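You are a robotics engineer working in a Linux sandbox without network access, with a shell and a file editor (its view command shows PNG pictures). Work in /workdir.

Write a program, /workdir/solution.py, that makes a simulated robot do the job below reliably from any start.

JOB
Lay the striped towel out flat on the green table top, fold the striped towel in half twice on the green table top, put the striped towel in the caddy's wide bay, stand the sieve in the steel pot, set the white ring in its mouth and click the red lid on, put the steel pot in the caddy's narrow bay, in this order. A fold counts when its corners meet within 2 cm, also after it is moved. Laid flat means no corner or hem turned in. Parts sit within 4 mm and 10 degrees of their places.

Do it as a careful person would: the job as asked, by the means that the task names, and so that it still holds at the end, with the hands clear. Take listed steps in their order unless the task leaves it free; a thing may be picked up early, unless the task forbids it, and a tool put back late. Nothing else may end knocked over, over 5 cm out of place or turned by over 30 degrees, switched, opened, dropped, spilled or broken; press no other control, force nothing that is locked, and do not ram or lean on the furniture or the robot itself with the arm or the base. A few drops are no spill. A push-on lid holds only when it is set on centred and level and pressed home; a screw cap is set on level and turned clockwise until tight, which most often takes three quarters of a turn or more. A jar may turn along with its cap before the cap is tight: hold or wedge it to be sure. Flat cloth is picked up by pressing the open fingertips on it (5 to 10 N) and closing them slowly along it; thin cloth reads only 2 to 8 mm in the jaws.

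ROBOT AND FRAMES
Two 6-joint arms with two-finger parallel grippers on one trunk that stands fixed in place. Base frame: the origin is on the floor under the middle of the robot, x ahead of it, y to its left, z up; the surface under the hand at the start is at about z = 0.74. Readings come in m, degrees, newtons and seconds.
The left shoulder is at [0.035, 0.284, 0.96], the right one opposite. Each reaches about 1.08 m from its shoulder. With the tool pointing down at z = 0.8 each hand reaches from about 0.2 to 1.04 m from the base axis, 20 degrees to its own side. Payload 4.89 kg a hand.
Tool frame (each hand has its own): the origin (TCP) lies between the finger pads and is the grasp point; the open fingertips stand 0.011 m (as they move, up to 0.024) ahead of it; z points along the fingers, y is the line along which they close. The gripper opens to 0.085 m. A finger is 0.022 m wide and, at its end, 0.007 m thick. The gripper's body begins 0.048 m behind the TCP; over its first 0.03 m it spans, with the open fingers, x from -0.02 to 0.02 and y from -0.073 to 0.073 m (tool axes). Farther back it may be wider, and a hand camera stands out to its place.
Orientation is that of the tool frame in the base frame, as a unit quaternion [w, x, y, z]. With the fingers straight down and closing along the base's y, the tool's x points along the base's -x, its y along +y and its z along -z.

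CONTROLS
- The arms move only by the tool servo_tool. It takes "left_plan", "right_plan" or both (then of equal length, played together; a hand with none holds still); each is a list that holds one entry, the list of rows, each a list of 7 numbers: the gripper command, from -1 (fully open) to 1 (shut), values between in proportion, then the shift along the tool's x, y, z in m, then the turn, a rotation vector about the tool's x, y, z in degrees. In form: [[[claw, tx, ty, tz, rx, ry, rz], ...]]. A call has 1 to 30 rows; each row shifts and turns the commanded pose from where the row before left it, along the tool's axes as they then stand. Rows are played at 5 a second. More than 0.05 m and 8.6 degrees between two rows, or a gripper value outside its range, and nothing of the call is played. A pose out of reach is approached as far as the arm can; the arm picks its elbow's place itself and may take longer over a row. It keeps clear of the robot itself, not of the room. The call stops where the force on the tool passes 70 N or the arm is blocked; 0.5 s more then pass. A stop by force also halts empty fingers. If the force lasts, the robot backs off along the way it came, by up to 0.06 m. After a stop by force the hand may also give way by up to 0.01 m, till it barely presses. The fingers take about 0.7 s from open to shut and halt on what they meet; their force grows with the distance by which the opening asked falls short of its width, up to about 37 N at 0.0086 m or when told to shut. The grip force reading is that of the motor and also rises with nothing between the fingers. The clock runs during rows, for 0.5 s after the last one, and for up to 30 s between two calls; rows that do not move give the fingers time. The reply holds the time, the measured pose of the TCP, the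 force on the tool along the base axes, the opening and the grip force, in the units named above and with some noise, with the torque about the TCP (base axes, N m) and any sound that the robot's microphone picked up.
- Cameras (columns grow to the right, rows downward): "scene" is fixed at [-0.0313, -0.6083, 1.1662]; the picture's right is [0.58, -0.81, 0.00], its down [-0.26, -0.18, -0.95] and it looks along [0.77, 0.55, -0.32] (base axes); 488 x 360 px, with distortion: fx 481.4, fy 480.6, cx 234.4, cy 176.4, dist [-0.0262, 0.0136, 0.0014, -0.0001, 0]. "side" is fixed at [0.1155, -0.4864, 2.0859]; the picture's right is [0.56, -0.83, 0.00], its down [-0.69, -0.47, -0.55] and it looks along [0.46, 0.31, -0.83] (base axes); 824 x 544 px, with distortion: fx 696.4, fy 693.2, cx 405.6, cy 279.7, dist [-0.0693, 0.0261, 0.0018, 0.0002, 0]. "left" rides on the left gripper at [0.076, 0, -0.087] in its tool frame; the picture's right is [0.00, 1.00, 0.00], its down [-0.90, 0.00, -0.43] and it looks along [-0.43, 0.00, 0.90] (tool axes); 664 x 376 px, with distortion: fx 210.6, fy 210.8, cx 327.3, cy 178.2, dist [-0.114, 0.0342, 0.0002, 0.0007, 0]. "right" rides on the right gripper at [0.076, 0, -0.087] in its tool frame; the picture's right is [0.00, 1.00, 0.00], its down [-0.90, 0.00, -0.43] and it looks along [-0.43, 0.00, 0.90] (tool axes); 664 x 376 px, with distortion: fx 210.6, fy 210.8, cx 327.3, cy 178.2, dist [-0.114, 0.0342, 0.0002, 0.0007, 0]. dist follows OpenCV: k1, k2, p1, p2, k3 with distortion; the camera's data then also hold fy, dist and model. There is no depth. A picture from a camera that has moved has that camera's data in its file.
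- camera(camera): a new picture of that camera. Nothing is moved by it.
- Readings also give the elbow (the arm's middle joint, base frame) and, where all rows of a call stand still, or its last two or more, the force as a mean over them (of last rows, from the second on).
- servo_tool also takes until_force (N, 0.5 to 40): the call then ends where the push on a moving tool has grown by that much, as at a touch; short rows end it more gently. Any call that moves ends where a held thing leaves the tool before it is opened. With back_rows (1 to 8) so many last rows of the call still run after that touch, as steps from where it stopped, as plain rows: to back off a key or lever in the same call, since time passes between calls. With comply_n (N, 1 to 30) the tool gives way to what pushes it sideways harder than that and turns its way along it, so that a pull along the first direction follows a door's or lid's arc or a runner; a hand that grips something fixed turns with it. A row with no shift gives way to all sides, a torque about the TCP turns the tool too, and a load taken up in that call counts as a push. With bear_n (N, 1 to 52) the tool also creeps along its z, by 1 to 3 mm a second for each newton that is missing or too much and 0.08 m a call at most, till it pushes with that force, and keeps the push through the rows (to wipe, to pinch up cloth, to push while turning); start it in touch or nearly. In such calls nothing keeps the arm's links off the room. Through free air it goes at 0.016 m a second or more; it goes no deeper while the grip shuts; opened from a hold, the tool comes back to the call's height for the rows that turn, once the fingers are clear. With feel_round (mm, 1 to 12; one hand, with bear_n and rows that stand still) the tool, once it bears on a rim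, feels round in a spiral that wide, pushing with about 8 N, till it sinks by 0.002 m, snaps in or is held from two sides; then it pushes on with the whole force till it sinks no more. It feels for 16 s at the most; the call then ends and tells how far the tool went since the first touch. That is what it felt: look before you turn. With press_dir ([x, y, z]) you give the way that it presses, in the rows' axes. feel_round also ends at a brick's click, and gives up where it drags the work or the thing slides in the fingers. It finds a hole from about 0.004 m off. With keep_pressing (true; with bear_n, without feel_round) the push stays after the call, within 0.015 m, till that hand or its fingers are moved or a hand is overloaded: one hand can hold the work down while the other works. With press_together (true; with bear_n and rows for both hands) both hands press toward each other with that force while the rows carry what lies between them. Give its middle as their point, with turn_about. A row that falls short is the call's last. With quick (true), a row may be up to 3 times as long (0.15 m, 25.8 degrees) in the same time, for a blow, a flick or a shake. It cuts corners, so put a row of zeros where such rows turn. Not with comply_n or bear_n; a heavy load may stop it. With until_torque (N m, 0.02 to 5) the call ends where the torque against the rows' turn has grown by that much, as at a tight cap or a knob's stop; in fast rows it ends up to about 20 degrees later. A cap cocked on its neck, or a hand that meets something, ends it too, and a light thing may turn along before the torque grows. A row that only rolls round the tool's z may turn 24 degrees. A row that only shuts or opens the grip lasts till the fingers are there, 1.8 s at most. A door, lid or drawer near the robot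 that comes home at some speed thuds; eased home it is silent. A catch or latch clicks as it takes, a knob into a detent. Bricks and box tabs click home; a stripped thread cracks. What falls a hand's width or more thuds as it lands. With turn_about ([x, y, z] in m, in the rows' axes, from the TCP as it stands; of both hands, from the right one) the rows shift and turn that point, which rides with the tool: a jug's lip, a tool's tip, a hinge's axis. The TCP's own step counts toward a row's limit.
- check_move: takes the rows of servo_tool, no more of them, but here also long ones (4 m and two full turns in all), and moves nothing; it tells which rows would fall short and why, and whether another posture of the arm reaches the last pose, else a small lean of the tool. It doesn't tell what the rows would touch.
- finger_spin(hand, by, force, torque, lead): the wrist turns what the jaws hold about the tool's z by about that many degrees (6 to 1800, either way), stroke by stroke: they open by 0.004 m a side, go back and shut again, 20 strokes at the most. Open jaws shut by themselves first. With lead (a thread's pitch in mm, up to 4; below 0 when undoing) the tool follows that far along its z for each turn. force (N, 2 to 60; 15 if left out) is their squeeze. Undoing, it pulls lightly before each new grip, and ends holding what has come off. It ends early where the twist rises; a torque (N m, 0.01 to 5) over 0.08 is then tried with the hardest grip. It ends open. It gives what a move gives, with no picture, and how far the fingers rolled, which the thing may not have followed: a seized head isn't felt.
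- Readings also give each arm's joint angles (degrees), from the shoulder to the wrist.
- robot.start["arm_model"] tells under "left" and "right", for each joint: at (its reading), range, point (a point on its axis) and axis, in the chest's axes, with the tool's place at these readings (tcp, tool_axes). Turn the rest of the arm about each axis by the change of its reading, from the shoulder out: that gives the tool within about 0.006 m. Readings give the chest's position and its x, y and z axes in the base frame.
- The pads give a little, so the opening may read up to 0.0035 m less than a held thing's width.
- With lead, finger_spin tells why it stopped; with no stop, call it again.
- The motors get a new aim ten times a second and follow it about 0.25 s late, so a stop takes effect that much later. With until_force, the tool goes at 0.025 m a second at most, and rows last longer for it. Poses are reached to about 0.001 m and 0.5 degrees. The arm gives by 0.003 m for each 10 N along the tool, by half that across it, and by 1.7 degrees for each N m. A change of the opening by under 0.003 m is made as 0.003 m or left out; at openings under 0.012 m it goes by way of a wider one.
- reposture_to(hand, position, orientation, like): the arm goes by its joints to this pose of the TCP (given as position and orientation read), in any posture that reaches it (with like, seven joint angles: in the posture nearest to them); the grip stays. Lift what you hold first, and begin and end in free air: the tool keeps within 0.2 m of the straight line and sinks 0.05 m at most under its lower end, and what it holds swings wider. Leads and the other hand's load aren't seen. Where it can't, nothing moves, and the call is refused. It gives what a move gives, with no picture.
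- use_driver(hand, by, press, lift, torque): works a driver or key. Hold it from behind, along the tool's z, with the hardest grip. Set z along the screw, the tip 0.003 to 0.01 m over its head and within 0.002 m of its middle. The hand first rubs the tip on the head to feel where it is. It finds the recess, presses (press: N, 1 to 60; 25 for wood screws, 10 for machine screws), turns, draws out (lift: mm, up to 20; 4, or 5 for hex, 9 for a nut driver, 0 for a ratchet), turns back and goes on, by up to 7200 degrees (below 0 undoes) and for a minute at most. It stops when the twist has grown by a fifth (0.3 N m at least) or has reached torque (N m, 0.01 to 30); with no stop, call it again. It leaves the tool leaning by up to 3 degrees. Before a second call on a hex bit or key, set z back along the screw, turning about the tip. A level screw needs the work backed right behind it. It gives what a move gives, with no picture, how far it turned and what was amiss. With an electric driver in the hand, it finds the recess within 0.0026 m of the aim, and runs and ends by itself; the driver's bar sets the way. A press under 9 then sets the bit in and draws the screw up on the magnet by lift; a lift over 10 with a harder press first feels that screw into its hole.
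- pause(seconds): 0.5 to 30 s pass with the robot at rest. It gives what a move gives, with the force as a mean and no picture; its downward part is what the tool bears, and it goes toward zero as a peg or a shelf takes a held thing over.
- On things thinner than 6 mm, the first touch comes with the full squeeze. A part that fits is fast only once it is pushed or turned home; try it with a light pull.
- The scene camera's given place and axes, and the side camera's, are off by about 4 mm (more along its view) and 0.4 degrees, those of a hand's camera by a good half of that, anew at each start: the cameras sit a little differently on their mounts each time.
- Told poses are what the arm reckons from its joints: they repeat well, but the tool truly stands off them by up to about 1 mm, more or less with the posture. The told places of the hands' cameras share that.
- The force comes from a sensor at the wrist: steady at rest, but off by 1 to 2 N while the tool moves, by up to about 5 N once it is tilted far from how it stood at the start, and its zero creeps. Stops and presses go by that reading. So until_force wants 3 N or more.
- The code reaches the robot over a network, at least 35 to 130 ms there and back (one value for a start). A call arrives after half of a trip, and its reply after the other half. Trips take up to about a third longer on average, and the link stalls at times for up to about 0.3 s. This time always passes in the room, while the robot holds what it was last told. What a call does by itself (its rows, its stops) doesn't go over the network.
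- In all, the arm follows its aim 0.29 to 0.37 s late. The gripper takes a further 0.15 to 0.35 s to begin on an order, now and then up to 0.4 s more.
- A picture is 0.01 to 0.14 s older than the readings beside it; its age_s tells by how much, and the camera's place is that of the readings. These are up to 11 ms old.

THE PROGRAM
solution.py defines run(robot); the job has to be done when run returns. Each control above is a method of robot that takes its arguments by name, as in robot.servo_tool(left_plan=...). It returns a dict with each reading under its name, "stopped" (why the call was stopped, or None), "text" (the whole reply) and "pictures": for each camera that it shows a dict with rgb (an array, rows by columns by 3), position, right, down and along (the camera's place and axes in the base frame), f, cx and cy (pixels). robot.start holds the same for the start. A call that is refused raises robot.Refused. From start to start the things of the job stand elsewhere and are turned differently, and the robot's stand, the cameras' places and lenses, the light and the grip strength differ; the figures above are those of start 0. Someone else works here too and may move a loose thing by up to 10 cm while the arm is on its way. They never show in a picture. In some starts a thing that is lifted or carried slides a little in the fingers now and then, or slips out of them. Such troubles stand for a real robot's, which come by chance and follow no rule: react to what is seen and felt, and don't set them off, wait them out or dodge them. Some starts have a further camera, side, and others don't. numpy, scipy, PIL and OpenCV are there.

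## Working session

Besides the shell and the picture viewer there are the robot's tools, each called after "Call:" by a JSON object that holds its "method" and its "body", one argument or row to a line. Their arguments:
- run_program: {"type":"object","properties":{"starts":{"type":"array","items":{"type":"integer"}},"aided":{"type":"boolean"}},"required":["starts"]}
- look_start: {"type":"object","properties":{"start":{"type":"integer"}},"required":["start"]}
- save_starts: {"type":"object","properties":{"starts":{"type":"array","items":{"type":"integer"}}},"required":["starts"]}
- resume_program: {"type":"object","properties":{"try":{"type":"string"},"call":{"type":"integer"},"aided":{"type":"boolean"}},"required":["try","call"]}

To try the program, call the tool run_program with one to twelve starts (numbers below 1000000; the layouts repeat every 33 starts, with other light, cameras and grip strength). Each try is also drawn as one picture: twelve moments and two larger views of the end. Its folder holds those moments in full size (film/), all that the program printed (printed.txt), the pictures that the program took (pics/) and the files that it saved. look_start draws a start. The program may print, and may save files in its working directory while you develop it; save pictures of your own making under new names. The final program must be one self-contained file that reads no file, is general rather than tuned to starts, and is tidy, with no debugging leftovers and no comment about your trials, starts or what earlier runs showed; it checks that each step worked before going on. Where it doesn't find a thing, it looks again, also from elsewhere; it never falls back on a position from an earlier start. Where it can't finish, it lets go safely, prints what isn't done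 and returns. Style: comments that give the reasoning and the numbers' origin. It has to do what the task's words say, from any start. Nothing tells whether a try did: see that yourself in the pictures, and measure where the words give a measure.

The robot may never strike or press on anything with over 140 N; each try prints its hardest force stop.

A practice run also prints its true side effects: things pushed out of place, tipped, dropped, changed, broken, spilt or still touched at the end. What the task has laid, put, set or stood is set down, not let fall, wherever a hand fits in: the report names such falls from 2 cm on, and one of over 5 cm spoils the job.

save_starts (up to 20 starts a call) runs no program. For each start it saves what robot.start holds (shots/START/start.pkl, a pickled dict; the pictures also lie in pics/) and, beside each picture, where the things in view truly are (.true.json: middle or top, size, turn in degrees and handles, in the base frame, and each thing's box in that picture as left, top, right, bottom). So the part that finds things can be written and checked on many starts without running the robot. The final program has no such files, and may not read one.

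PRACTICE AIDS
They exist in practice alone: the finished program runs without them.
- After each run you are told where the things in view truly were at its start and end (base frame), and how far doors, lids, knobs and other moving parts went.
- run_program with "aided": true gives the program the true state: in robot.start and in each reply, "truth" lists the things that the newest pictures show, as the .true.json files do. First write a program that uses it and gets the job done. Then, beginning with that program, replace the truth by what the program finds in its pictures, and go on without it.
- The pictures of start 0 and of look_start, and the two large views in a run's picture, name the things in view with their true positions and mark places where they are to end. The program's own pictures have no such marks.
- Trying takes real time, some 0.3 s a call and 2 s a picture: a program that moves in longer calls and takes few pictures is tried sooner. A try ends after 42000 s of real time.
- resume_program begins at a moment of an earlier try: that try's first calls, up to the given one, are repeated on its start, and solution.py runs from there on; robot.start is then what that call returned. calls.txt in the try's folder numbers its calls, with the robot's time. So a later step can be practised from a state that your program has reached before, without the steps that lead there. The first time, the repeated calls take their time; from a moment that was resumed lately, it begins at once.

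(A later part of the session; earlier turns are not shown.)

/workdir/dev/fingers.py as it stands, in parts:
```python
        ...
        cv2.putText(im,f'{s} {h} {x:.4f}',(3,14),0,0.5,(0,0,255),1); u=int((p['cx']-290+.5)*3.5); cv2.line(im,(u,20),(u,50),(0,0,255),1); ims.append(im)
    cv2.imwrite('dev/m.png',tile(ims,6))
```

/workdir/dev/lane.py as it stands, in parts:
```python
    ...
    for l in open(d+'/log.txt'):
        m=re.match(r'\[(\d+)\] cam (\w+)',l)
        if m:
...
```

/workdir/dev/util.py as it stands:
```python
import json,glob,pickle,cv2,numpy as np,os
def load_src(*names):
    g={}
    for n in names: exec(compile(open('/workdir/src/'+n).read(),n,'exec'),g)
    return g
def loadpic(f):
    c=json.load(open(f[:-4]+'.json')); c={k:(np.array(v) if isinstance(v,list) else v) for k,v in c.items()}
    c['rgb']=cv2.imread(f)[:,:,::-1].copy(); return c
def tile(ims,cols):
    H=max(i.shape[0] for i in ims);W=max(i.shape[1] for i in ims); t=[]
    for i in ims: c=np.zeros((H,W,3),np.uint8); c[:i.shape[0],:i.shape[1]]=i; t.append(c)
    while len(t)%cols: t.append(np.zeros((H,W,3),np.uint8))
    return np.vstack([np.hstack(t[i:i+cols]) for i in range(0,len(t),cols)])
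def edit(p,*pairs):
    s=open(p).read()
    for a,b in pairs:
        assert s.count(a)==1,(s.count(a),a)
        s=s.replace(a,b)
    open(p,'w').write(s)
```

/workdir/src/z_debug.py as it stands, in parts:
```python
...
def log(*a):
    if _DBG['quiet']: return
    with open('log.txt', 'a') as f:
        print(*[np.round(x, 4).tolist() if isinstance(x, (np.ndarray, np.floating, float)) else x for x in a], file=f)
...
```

```bash
cd /workdir; python3 dev/story.py 037 | cut -c1-400; grep -h "^height" runs/037_*/log.txt | tr '\n' ' '; python3 dev/offs2.py 037 | cut -c1-150
```

```text
330 H p BLOCK p BLOCK p BLOCK p BLOCK H p BLOCK f e 
     FLAT[111]@235 e F1[135][5, 3] T e FOLD2[159](10) TURNED2[167](11) e STOWED[188](12)True BLOCK BLOCK BLOCK BLOCK DONE@458
331 H H p BLOCK f e 
     FLAT[61]@120 e F1[85][9, 6] T e FOLD2[109](15) H BLOCK p BLOCK p BLOCK p BLOCK H BLOCK H p BLOCK p BLOCK p H p BLOCK f e 
     FLAT[276]@562 e F1[300][2, 9] T e FOLD2[324](20) H BLOCK f e p p BLOCK H p slip H p BLOCK H p BLOCK p BLOCK H TROUBLE dev time limit@1002
332 H p BLOCK f e 
     FLAT[51]@97 e F1[75][2, 7] T e FOLD2[103](9) H BLOCK p BLOCK p BLOCK p BLOCK H p BLOCK f e 
     FLAT[201]@382 e F1[225][2, 3] T e FOLD2[253](10) TURNED2[261](9) e STOWED[282](11)True BLOCK BLOCK BLOCK BLOCK DONE@610
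333 H REACH H BLOCK p BLOCK p BLOCK f e 
     FLAT[69]@143 e F1[93][5, 22] T e FOLD2[119](23) H BLOCK p BLOCK p BLOCK f p f e f e 
     FLAT[212]@399 e F1[237][3, 26] T e e FOLD2[280](86) H H BLOCK H BLOCK p BLOCK f e p BLOCK f e f e 
     FLAT[409]@771 e F1[433][10, 27] T e FOLD2[459](23) TURNED2[467](22) e STOWED[488](22)True BLOCK BLOCK BLOCK BLOCK DONE@997
334 H BLOCK f e 
     FLAT[42]@81 e F1[66][6, 6] T e FOLD2[90](8) TURNED2[98](7) e STOWED[119](10)True BLOCK BLOCK BLOCK BLOCK DONE@322
335 H p BLOCK f e 
     FLAT[52]@102 e F1[76][9, 2] T e FOLD2[102](11) TURNED2[110](10) e STOWED[131](11)True BLOCK BLOCK BLOCK BLOCK BLOCK BLOCK DONE@351
336 H p BLOCK p f e 
     FLAT[60]@123 e F1[84][11, 5] T e FOLD2[112](13) H BLOCK f e f e f e H p BLOCK f e 
     FLAT[242]@453 e F1[267][2, 10] T e FOLD2[293](11) H BLOCK p BLOCK p BLOCK p BLOCK p BLOCK H p BLOCK f e 
     FLAT[398]@772 e F1[422][2, 7] T e FOLD2[450](11) TURNED2[458](11) e STOWED[479](10)True BLOCK BLOCK BLOCK TROUBLE dev time limit@1002
337 H p BLOCK f e 
     FLAT[51]@103 e F1[75][4, 3] T e FOLD2[99](8) TURNED2[107](8) e STOWED[128](7)True BLOCK BLOCK BLOCK BLOCK DONE@344
338 H p BLOCK f e 
     FLAT[52]@104 e F1[76][4, 8] T e FOLD2[100](8) TURNED2[108](8) e STOWED[129](8)True BLOCK BLOCK BLOCK BLOCK DONE@337
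339 H p BLOCK f e 
     FLAT[52]@95 e F1[76][11, 5] T e FOLD2[104](17) H p BLOCK f e 
     FLAT[154]@266 e F1[178][5, 2] T e FOLD2[204](12) TURNED2[212](11) e STOWED[233](12)True BLOCK BLOCK BLOCK BLOCK DONE@493
340 H p BLOCK f e 
     FLAT[51]@100 e F1[75][9, 3] T e FOLD2[101](13) H BLOCK p BLOCK p BLOCK H BLOCK p BLOCK p BLOCK f e f e H p f e p p BLOCK H p BLOCK p p BLOCK f e H p p p p H p BLOCK H BLOCK p BLOCK p BLOCK H TROUBLE dev time limit@1003
341 H H p f e 
     FLAT[67]@138 e F1[91][9, 4] T e FOLD2[115](8) TURNED2[123](8) e STOWED[144](7)True BLOCK BLOCK BLOCK BLOCK DONE@379
height 0.0113 height 0.0149 height 0.0142 height 0.0107 height 0.0224 height 0.0133 height 0.0105 height 0.0109 height 0.0158 height 0.0111 height 0.0069 height 0.0119 height 0.0197 height 0.0128 height 0.0148 height 0.0092 330.0 
   FLAT[110] z [6, 13, 13, 7] sides [272, 407, 269, 412] 1 [.278, .278, .4138, .4175] .006 .001
   F1[136] L [0, -5, 1] R [1, -3, 1] zb [3, 1] 1 [.1398, .14, .4194, .4232] .0034 .0027
   FOLD2[160] [[-4, -1, 2], [2, 2, 10], [-2, 0, 10]] z0 1 max 10  2 [.1388, .141, .2078, .2091] .0044 .0033
   TURNED2[168] [[-5, 0, 2], [2, 3, 9], [-3, 3, 10]] z0 1 max 11  
   STOWED[189] [[-3, 1, 2], [2, 0, 11], [-4, -1, 11]] z0 6 max 12 True 4 [.1348, .135, .2021, .2021] .0031 .0053
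331.0 
   FLAT[60] z [3, 2, 1, 3] sides [273, 416, 276, 413] 1 [.2775, .2789, .4178, .418] .0048 .0028
   F1[86] L [0, 1, 6] R [0, 5, 8] zb [1, 1] 1 [.1384, .1448, .4153, .4219] .0075 .0048
   FOLD2[110] [[1, -1, 6], [-2, -3, 7], [-1, -3, 15]] z0 1 max 15  2 [.1378, .1447, .2111, .2111] .0044 .0053
331.1 
   FLAT[275] z [3, 1, 4, 10] sides [274, 417, 271, 407] 1 [.2794, .2823, .416, .416] .0072 .003
   F1[301] L [-1, -1, 1] R [-5, -7, 3] zb [4, 5] 1 [.1415, .142, .4172, .4237] .0078 .0033
   FOLD2[325] [[-2, -1, 1], [-8, 13, 1], [-6, -5, 9]] z0 3 max 20  2 [.1405, .1421, .2064, .2168] .0104 .0048
332.0 
   FLAT[50] z [2, 1, 5, 9] sides [276, 417, 274, 411] 1 [.2781, .2804, .413, .4186] .0051 .0027
   F1[76] L [6, -3, 2] R [-1, 0, 2] zb [3, 1] 1 [.1401, .1402, .4136, .4248] .007 .003
   FOLD2[104] [[-2, -5, 2], [5, 1, 4], [4, 0, 6]] z0 1 max 9  2 [.1372, .1424, .2098, .2184] .0152 .0041
332.1 
   FLAT[200] z [14, 4, 7, 1] sides [270, 408, 270, 405] 1 [.276, .2763, .4065, .4192] .008 .001
   F1[226] L [0, 0, 3] R [-1, 1, 2] zb [8, 1] 1 [.1382, .1397, .4172, .4245] .0054 .0028
   FOLD2[254] [[-1, 1, 4], [1, 4, 9], [0, 0, 10]] z0 1 max 10  2 [.1387, .1414, .2119, .2131] .0078 .0035
   TURNED2[262] [[0, 1, 3], [2, 4, 7], [1, 1, 9]] z0 1 max 9  
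   STOWED[283] [[2, 0, 4], [3, 4, 10], [1, 0, 9]] z0 6 max 11 True 4 [.136, .1361, .2047, .2086] .0033 .003
333.0 
   FLAT[68] z [15, 1, 3, 10] sides [268, 416, 275, 389] 1 [.2763, .2818, .3996, .4233] .0059 .0024
   F1[94] L [-10, 12, 15] R [-2, 4, 1] zb [4, 7] 1 [.1385, .1431, .4128, .4296] .0122 .001
   FOLD2[120] [[11, 12, 16], [8, 2, 19], [9, 1, 21]] z0 3 max 23  2 [.1326, .1479, .2024, .2149] .0057 .0095
333.1 
   FLAT[213] z [15, 4, 19, 10] sides [269, 392, 266, 411] 1 [.2786, .2806, .4023, .4188] .0045 .0013
   F1[238] L [3, -1, 1] R [-6, 25, -4] zb [3, 8] 1 [.1393, .1425, .4174, .4212] .004 .0009
   FOLD2[281] [[-1, -2, 1], [-76, -40, 9], [-6, 0, 3]] z0 1 max 86  2 [.1463, .1573, .2019, .2107] .0206 .0042
333.2 
   FLAT[408] z [4, 1, 1, 5] sides [273, 383, 274, 408] 1 [.2779, .281, .4022, .42] .006 .003
   F1[434] L [-10, -19, 17] R [4, 5, 8] zb [4, 1] 1 [.1397, .141, .4119, .4248] .0089 -.0029
   FOLD2[460] [[-23, 3, 0], [-5, -2, 1], [-5, 2, 11]] z0 4 max 23  2 [.1394, .1432, .2061, .2107] .0072 .0029
   TURNED2[468] [[-21, 7, 1], [-4, 1, 1], [-4, 4, 13]] z0 3 max 22  
   STOWED[489] [[-21, 6, 1], [-6, -1, 1], [-8, -1, 13]] z0 8 max 22 True 4 [.1359, .1362, .1986, .2048] .0098 .007
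334.0 
   FLAT[41] z [4, 1, 3, 1] sides [272, 413, 273, 407] 1 [.2704, .2731, .4067, .4094] .0058 .0002
   F1[67] L [-3, 4, 4] R [-5, 3, 2] zb [2, 1] 1 [.1351, .1356, .408, .4173] .0061 .0008
   FOLD2[91] [[2, 3, 1], [-3, 5, 5], [0, -1, 6]] z0 1 max 8  2 [.1343, .1397, .2022, .2066] .0027 .0032
   TURNED2[99] [[3, 3, 1], [-1, 5, 4], [-1, 0, 6]] z0 1 max 7  
   STOWED[120] [[6, 2, 0], [0, 4, 5], [-1, -1, 7]] z0 6 max 10 True 4 [.1342, .1357, .202, .2021] .003 .0051
335.0 
   FLAT[51] z [4, 1, 1, 7] sides [274, 415, 276, 408] 1 [.2754, .2765, .4106, .4148] .0056 .0025
   F1[77] L [0, 2, 1] R [-3, 4, 8] zb [3, 3] 1 [.1367, .1426, .4107, .4183] .0062 .0029
   FOLD2[103] [[2, 0, 2], [2, 6, 3], [1, -3, 9]] z0 1 max 11  2 [.1378, .1418, .2066, .2097] .0045 .0039
   TURNED2[111] [[2, 0, 1], [3, 6, 3], [0, -2, 8]] z0 1 max 10  
   STOWED[132] [[3, 0, 2], [3, 6, 3], [-1, -2, 9]] z0 6 max 11 True 4 [.1362, .1363, .2046, .2061] .0037 .0028
336.0 
   FLAT[59] z [8, 1, 1, 1] sides [271, 411, 277, 407] 1 [.2743, .2778, .4117, .4144] .0082 .0026
   F1[85] L [4, 1, 3] R [-2, 4, 10] zb [7, 1] 1 [.1365, .1428, .407, .4196] .0069 .0031
   FOLD2[113] [[1, -3, 3], [7, 4, 3], [8, 1, 10]] z0 4 max 13  2 [.1385, .1421, .2046, .2108] .0037 .004
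336.1 
   FLAT[243] z [10, 1, 5, 10] sides [274, 418, 275, 409] 1 [.2745, .2788, .4129, .4133] .0047 .0032
   F1[268] L [3, -6, 7] R [-1, 0, 2] zb [7, 4] 1 [.14, .1401, .411, .4168] .0063 .0014
   FOLD2[294] [[-4, -7, 1], [6, -2, 2], [4, -4, 3]] z0 5 max 11  2 [.1357, .143, .2025, .2145] .014 .0044
336.2 
   FLAT[397] z [14, 4, 4, 1] sides [270, 417, 275, 403] 1 [.2719, .2812, .4067, .4171] .0068 .0018
   F1[423] L [2, -1, 1] R [-6, 0, 3] zb [7, 1] 1 [.137, .1408, .4068, .4168] .0071 .0028
   FOLD2[451] [[-2, -3, 1], [7, 1, 5], [3, -2, 10]] z0 2 max 11  2 [.1392, .1424, .2071, .2072] .0054 .004
   TURNED2[459] [[-3, -1, 1], [7, 0, 5], [2, -2, 10]] z0 2 max 11  
   STOWED[480] [[-1, -1, 2], [8, -1, 6], [0, -4, 9]] z0 6 max 10 True 4 [.1334, .1364, .2059, .206] .0041 .0029
337.0 
   FLAT[50] z [2, 3, 1, 6] sides [277, 417, 273, 408] 1 [.278, .278, .4103, .4171] .0059 .001
   F1[76] L [0, -2, 2] R [3, 2, 1] zb [2, 1] 1 [.1392, .1429, .4112, .4235] .0065 .005
   FOLD2[100] [[-2, 0, 2], [6, 2, 3], [3, 4, 5]] z0 1 max 8  2 [.1363, .1418, .2111, .2113] .0118 .0021
   TURNED2[108] [[-2, 1, 2], [6, 1, 3], [4, 5, 5]] z0 1 max 8  
   STOWED[129] [[-1, -1, 2], [6, -2, 3], [2, 1, 5]] z0 6 max 7 True 4 [.1333, .1335, .2015, .2089] .005 .0027
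338.0 
   FLAT[51] z [5, 2, 1, 5] sides [274, 413, 273, 412] 1 [.2757, .2779, .4122, .4133] .005 .0013
   F1[77] L [-2, 3, 7] R [-1, 4, 1] zb [2, 5] 1 [.137, .1408, .4127, .42] .0064 .0013
   FOLD2[101] [[2, 4, 7], [-2, -1, 6], [2, -1, 7]] z0 1 max 8  2 [.1391, .1414, .2088, .2105] .0042 .0047
   TURNED2[109] [[3, 4, 6], [-2, 0, 5], [2, -1, 6]] z0 1 max 8  
   STOWED[130] [[2, 3, 7], [-3, 0, 6], [-1, -1, 7]] z0 6 max 8 True 4 [.1356, .1357, .203, .2062] .0057 .0028
339.0 
   FLAT[51] z [2, 3, 1, 4] sides [275, 415, 274, 410] 1 [.277, .2776, .412, .4201] .0067 .0024
   F1[77] L [2, -1, 5] R [-3, 5, 9] zb [2, 1] 1 [.1393, .1405, .4112, .4232] .0062 .0014
   FOLD2[105] [[0, -2, 3], [-5, -3, 9], [0, -2, 17]] z0 2 max 17  2 [.1402, .1412, .2085, .2102] .0039 .0033
339.1 
   FLAT[153] z [3, 8, 2, 2] sides [272, 411, 276, 413] 1 [.278, .278, .4133, .4162] .0086 .001
   F1[179] L [0, -5, 1] R [1, -2, 1] zb [4, 1] 1 [.14, .14, .42, .4201] .0028 .001
   FOLD2[205] [[-5, -1, 2], [-3, -5, 9], [-5, -4, 10]] z0 2 max 12  2 [.1401, .1416, .2065, .2084] .0035 .0035
   TURNED2[213] [[-5, 1, 1], [-3, -4, 9], [-5, -2, 10]] z0 2 max 11  
   STOWED[234] [[-3, 2, 1], [-5, -5, 8], [-7, -3, 9]] z0 7 max 12 True 4 [.1335, .1367, .2003, .2021] .0045 .0069
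340.0 
   FLAT[50] z [5, 6, 1, 3] sides [274, 417, 275, 411] 1 [.2729, .2744, .41, .4123] .0035 .0014
   F1[76] L [2, 1, 2] R [0, 4, 8] zb [3, 1] 1 [.1373, .1401, .4078, .4143] .0056 .0031
   FOLD2[102] [[2, -2, 2], [1, 4, 5], [-2, -2, 13]] z0 1 max 13  2 [.1349, .1399, .2037, .2047] .0036 .0028
341.0 
   FLAT[66] z [4, 3, 1, 2] sides [274, 418, 277, 413] 1 [.2765, .2776, .4167, .4169] .0039 .0016
   F1[92] L [2, 0, 3] R [-1, 3, 8] zb [1, 1] 1 [.1379, .1413, .4125, .4207] .0069 .0011
   FOLD2[116] [[2, -1, 1], [1, -3, 3], [2, -4, 7]] z0 1 max 8  2 [.139, .1395, .2072, .2115] .0033 .0038
   TURNED2[124] [[2, -1, 1], [0, -3, 3], [2, -3, 7]] z0 1 max 8  
   STOWED[145] [[2, 0, 1], [0, -2, 3], [0, -2, 7]] z0 6 max 7 True 4 [.1329, .1353, .2021, .2029] .0046 .0027
```

```bash
cd /workdir; cat > dev/seq.py <<'EOF'
# seq.py RUNDIR first last cols scale: montage of the looks, labelled with what was done next
import sys,re; sys.path.insert(0,'dev')
from util import *
d='runs/'+sys.argv[1]; a,b,cols,sc=int(sys.argv[2]),int(sys.argv[3]),int(sys.argv[4]),float(sys.argv[5])
lab={}; n=0
for l in open(d+'/log.txt'):
    m=re.match(r'\[(\d+)\] cam',l)
    if m: n=int(m[1])
    w=l.split()
    if w and w[0] in('hang','trail','fetch','FLAT','FOLD1','FOLD2','TURNED','STOWED'): lab[n]=lab.get(n,'')+' '+w[0]
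    if w and w[0]=='hem': lab[n]=lab.get(n,'')+' '+{'faces':'faces','True':'pinchC','False':'pinch'}[w[1]]
ims=[]
for f in sorted(glob.glob(d+'/v*.png')):
    k=int(f.split('/v')[-1][:-4])
    if a<=k<=b:
        im=cv2.resize(cv2.imread(f)[:330],None,fx=sc,fy=sc,interpolation=cv2.INTER_AREA)
        cv2.putText(im,f'{k}'+lab.get(k,''),(3,im.shape[0]-5),0,0.45,(0,0,0),3); cv2.putText(im,f'{k}'+lab.get(k,''),(3,im.shape[0]-5),0,0.45,(0,255,255),1)
        ims.append(im)
cv2.imwrite('dev/m.png',tile(ims,cols)); print(len(ims))
EOF
python3 dev/seq.py 037_start340 100 480 6 0.55
```

```text
39
```

View /workdir/dev/m.png

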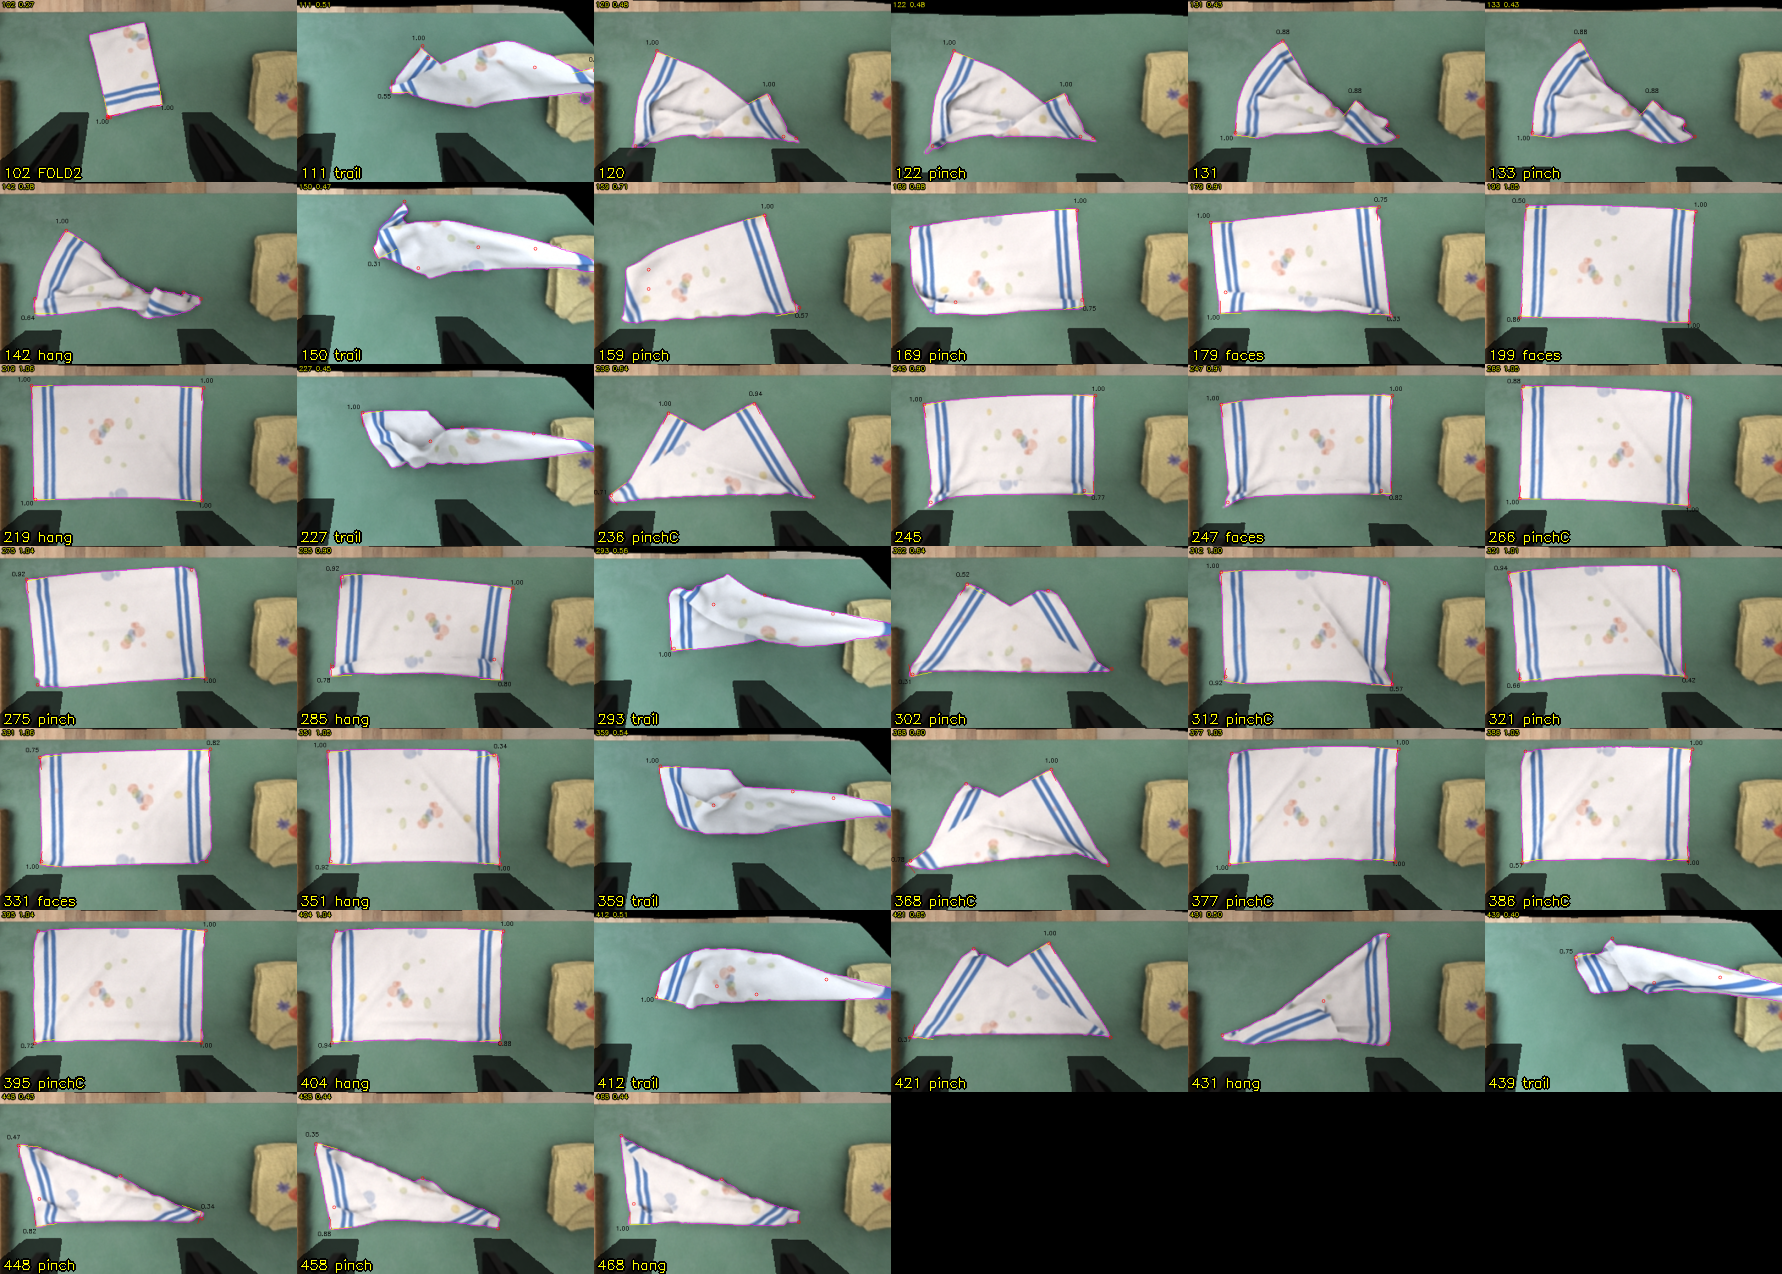

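```bash
cd /workdir; for s in 340 336 331; do echo == $s; grep -E "^survey|cam left|^shape\? 1|^hem|^hang|TRUE|^FLAT|^FOLD" runs/037_start$s/log.txt | awk '/cam left/{n=$1} /TRUE/{t=$0} /^shape/{ if (t ~ /open (0\.9|1\.0)/) {print n, substr(t,9,140); print "     ", $0; p=1} else p=0} /^hem|^hang|^FLAT/{if(p)print "     ->", $0} /^survey/{print}' | cut -c1-200; done
```

```text
== 340
survey 0.607 -0.118 0.466 [0.777, 0.147]
[30] [[0.632, -0.055, 0.743], [0.898, -0.056, 0.758], [0.92, 0.351, 0.749], [0.655, 0.36, 0.741]] open 0.99 top 0.758 d01,23,03,12,02,13 [266, 26
      shape? 1 [0.2725, 0.2776, 0.4032, 0.4124] 0.0083 0.0008
     -> hem faces [0.6471, 0.3585] [0.6292, -0.0534]
[50] [[0.906, -0.059, 0.743], [0.631, -0.046, 0.741], [0.647, 0.371, 0.746], [0.92, 0.352, 0.745]] open 1.0 top 0.747 d01,23,03,12,02,13 [275, 27
      shape? 1 [0.2729, 0.2744, 0.41, 0.4123] 0.0035 0.0014
     -> FLAT
[199] [[0.908, -0.057, 0.741], [0.635, -0.039, 0.741], [0.65, 0.371, 0.745], [0.919, 0.354, 0.746]] open 0.99 top 0.752 d01,23,03,12,02,13 [274, 2
      shape? 1 [0.2735, 0.2738, 0.4077, 0.4114] 0.0092 0.0013
     -> hem faces [0.6507, 0.3694] [0.6432, -0.0416]
[219] [[0.632, -0.064, 0.744], [0.908, -0.055, 0.751], [0.911, 0.349, 0.745], [0.637, 0.353, 0.743]] open 0.99 top 0.751 d01,23,03,12,02,13 [276, 
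      shape? 1 [0.2704, 0.2781, 0.4042, 0.4141] 0.009 0.003
     -> hang [0.6343, -0.0641] 1.0
[266] [[0.923, 0.355, 0.746], [0.66, 0.35, 0.761], [0.633, -0.049, 0.741], [0.905, -0.057, 0.747]] open 1.0 top 0.761 d01,23,03,12,02,13 [263, 272
      shape? 1 [0.271, 0.277, 0.4096, 0.411] 0.0113 0.0015
     -> hem True [([0.922, 0.352], 1.0), ([0.904, -0.057], 1.0)] [(-92, 0), (88, 2)]
[275] [[0.901, 0.358, 0.745], [0.637, 0.324, 0.76], [0.66, -0.077, 0.741], [0.916, -0.05, 0.741]] open 0.99 top 0.76 d01,23,03,12,02,13 [267, 257,
      shape? 1 [0.2705, 0.2722, 0.4089, 0.4137] 0.0113 0.0013
     -> hem False [([0.658, 0.338], 0.0), ([0.664, -0.077], 0.92)] [(-89, 0), (91, 0)]
[312] [[0.914, 0.354, 0.749], [0.669, 0.336, 0.76], [0.642, -0.061, 0.741], [0.896, -0.05, 0.758]] open 0.94 top 0.76 d01,23,03,12,02,13 [246, 255
      shape? 1 [0.2574, 0.2779, 0.388, 0.4136] 0.0195 0.0013
     -> hem True [([0.916, 0.354], 0.57), ([0.905, -0.053], 0.92)] [(-92, 0), (88, 2)]
[321] [[0.897, 0.346, 0.751], [0.639, 0.317, 0.759], [0.643, -0.083, 0.741], [0.901, -0.057, 0.754]] open 0.94 top 0.759 d01,23,03,12,02,13 [260, 
      shape? 1 [0.262, 0.2694, 0.398, 0.4121] 0.0164 0.0012
     -> hem False [([0.632, 0.306], 0.0), ([0.648, -0.083], 0.94)] [(-88, 0), (92, 0)]
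[331] [[0.631, 0.369, 0.741], [0.902, 0.359, 0.741], [0.902, -0.04, 0.758], [0.65, -0.044, 0.741]] open 0.98 top 0.759 d01,23,03,12,02,13 [271, 25
      shape? 1 [0.2749, 0.2756, 0.4106, 0.4106] 0.016 0.0028
     -> hem faces [0.6336, 0.3656] [0.65, -0.044]
[351] [[0.911, 0.352, 0.746], [0.645, 0.337, 0.759], [0.635, -0.066, 0.741], [0.903, -0.059, 0.754]] open 0.99 top 0.759 d01,23,03,12,02,13 [267, 
      shape? 1 [0.2697, 0.2779, 0.407, 0.4131] 0.0106 0.001
     -> hang [0.6385, -0.0662] 1.0
[377] [[0.911, -0.041, 0.746], [0.641, -0.035, 0.741], [0.631, 0.37, 0.745], [0.904, 0.362, 0.741]] open 0.97 top 0.755 d01,23,03,12,02,13 [270, 2
      shape? 1 [0.2709, 0.2757, 0.3981, 0.4074] 0.0122 0.001
     -> hem True [([0.899, 0.359], 1.0), ([0.907, -0.042], 1.0)] [(-89, 0), (91, 6)]
[386] [[0.906, -0.051, 0.741], [0.635, -0.043, 0.741], [0.63, 0.362, 0.746], [0.902, 0.351, 0.741]] open 0.98 top 0.755 d01,23,03,12,02,13 [271, 2
      shape? 1 [0.2694, 0.2731, 0.4002, 0.4122] 0.0144 0.001
     -> hem True [([0.897, 0.351], 1.0), ([0.902, -0.049], 0.57)] [(-89, 0), (91, 2)]
[395] [[0.902, -0.057, 0.744], [0.631, -0.048, 0.741], [0.629, 0.358, 0.746], [0.901, 0.348, 0.741]] open 0.98 top 0.754 d01,23,03,12,02,13 [271, 
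      shape? 1 [0.272, 0.2721, 0.4049, 0.4132] 0.0146 0.001
     -> hem True [([0.897, 0.347], 1.0), ([0.898, -0.058], 0.72)] [(-90, 0), (90, 0)]
[404] [[0.901, -0.057, 0.741], [0.631, -0.046, 0.741], [0.63, 0.36, 0.746], [0.902, 0.351, 0.741]] open 0.99 top 0.754 d01,23,03,12,02,13 [270, 27
      shape? 1 [0.272, 0.2721, 0.406, 0.4116] 0.0128 0.001
     -> hang [0.6299, 0.3566] 1.0
== 336
survey 0.607 -0.07 0.516 [0.777, 0.195]
[30] [[0.633, -0.006, 0.746], [0.903, -0.007, 0.756], [0.91, 0.404, 0.753], [0.655, 0.402, 0.741]] open 0.98 top 0.757 d01,23,03,12,02,13 [270, 2
      shape? 1 [0.2678, 0.2838, 0.4039, 0.4153] 0.01 0.0015
     -> hem True [([0.915, 0.405], 0.82), ([0.91, -0.01], 0.92)] [(-91, 0), (89, 14)]
[39] [[0.62, -0.01, 0.745], [0.893, -0.005, 0.754], [0.902, 0.393, 0.754], [0.636, 0.4, 0.741]] open 0.97 top 0.754 d01,23,03,12,02,13 [273, 266,
      shape? 1 [0.2723, 0.2743, 0.4071, 0.4154] 0.0087 0.0033
     -> hem faces [0.6311, 0.4052] [0.6165, -0.01]
[59] [[0.907, -0.009, 0.741], [0.63, 0.005, 0.741], [0.652, 0.415, 0.741], [0.922, 0.398, 0.748]] open 1.0 top 0.749 d01,23,03,12,02,13 [277, 271
      shape? 1 [0.2743, 0.2778, 0.4117, 0.4144] 0.0082 0.0026
     -> FLAT
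[221] [[0.915, -0.004, 0.75], [0.646, -0.011, 0.741], [0.635, 0.402, 0.741], [0.901, 0.406, 0.755]] open 1.0 top 0.755 d01,23,03,12,02,13 [269, 26
      shape? 1 [0.2778, 0.2799, 0.4048, 0.4156] 0.0073 0.003
     -> hem faces [0.6298, 0.404] [0.6414, -0.0114]
[243] [[0.631, -0.003, 0.745], [0.906, -0.01, 0.75], [0.925, 0.399, 0.75], [0.652, 0.414, 0.741]] open 1.0 top 0.751 d01,23,03,12,02,13 [275, 274,
      shape? 1 [0.2745, 0.2788, 0.4129, 0.4133] 0.0047 0.0032
     -> FLAT
[377] [[0.631, 0.436, 0.741], [0.903, 0.42, 0.741], [0.891, 0.01, 0.741], [0.617, 0.024, 0.748]] open 1.0 top 0.748 d01,23,03,12,02,13 [272, 274, 
      shape? 1 [0.2706, 0.2782, 0.4081, 0.4149] 0.0072 0.002
     -> hem faces [0.627, 0.4331] [0.6093, 0.0186]
[397] [[0.917, 0.397, 0.754], [0.648, 0.412, 0.744], [0.631, -0.005, 0.744], [0.906, -0.006, 0.741]] open 1.0 top 0.754 d01,23,03,12,02,13 [270, 2
      shape? 1 [0.2719, 0.2812, 0.4067, 0.4171] 0.0068 0.0018
     -> FLAT
== 331
survey 0.605 -0.074 0.518 [0.775, 0.191]
[40] [[0.627, -0.014, 0.744], [0.899, -0.014, 0.754], [0.909, 0.394, 0.748], [0.647, 0.403, 0.741]] open 0.97 top 0.756 d01,23,03,12,02,13 [272, 
      shape? 1 [0.2753, 0.2846, 0.4041, 0.4187] 0.0079 0.0033
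     -> hem faces [0.6376, 0.4027] [0.619, -0.0156]
[60] [[0.904, -0.016, 0.743], [0.628, -0.003, 0.741], [0.646, 0.413, 0.742], [0.919, 0.397, 0.743]] open 1.0 top 0.749 d01,23,03,12,02,13 [276, 2
      shape? 1 [0.2775, 0.2789, 0.4178, 0.418] 0.0048 0.0028
     -> FLAT
[256] [[0.688, 0.43, 0.741], [0.952, 0.391, 0.748], [0.902, -0.012, 0.751], [0.635, 0.024, 0.745]] open 0.98 top 0.753 d01,23,03,12,02,13 [267, 26
      shape? 1 [0.2784, 0.2814, 0.4096, 0.4192] 0.0109 0.0032
     -> hem faces [0.69, 0.43] [0.6331, 0.0209]
[275] [[0.905, 0.395, 0.743], [0.631, 0.397, 0.741], [0.631, -0.02, 0.744], [0.902, -0.012, 0.75]] open 0.99 top 0.753 d01,23,03,12,02,13 [274, 27
      shape? 1 [0.2794, 0.2823, 0.416, 0.416] 0.0072 0.003
     -> FLAT
[383] [[0.627, 0.386, 0.743], [0.894, 0.397, 0.757], [0.925, 0.0, 0.748], [0.664, -0.023, 0.747]] open 0.95 top 0.757 d01,23,03,12,02,13 [268, 262
      shape? 1 [0.2674, 0.2814, 0.401, 0.4161] 0.0101 0.0035
     -> hang [0.6619, -0.0274] 1.0
```

```bash
cd /workdir; python3 - <<'EOF'
import sys; sys.path.insert(0,'dev')
from util import *
ims=[]
for d,n in [(333,68),(333,213),(333,408),(340,199),(340,219),(340,266),(340,351),(340,404),(331,275)]:
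    im=cv2.imread(f'runs/037_start{d}/v{n:03d}.png')[:290,20:460]
    im=cv2.resize(im,None,fx=1.35,fy=1.35,interpolation=cv2.INTER_CUBIC); cv2.putText(im,f'{d}',(80,20),0,0.6,(0,0,255),2); ims.append(im)
cv2.imwrite('dev/m.png',tile(ims,3))
EOF
```

```text
(no output)
```

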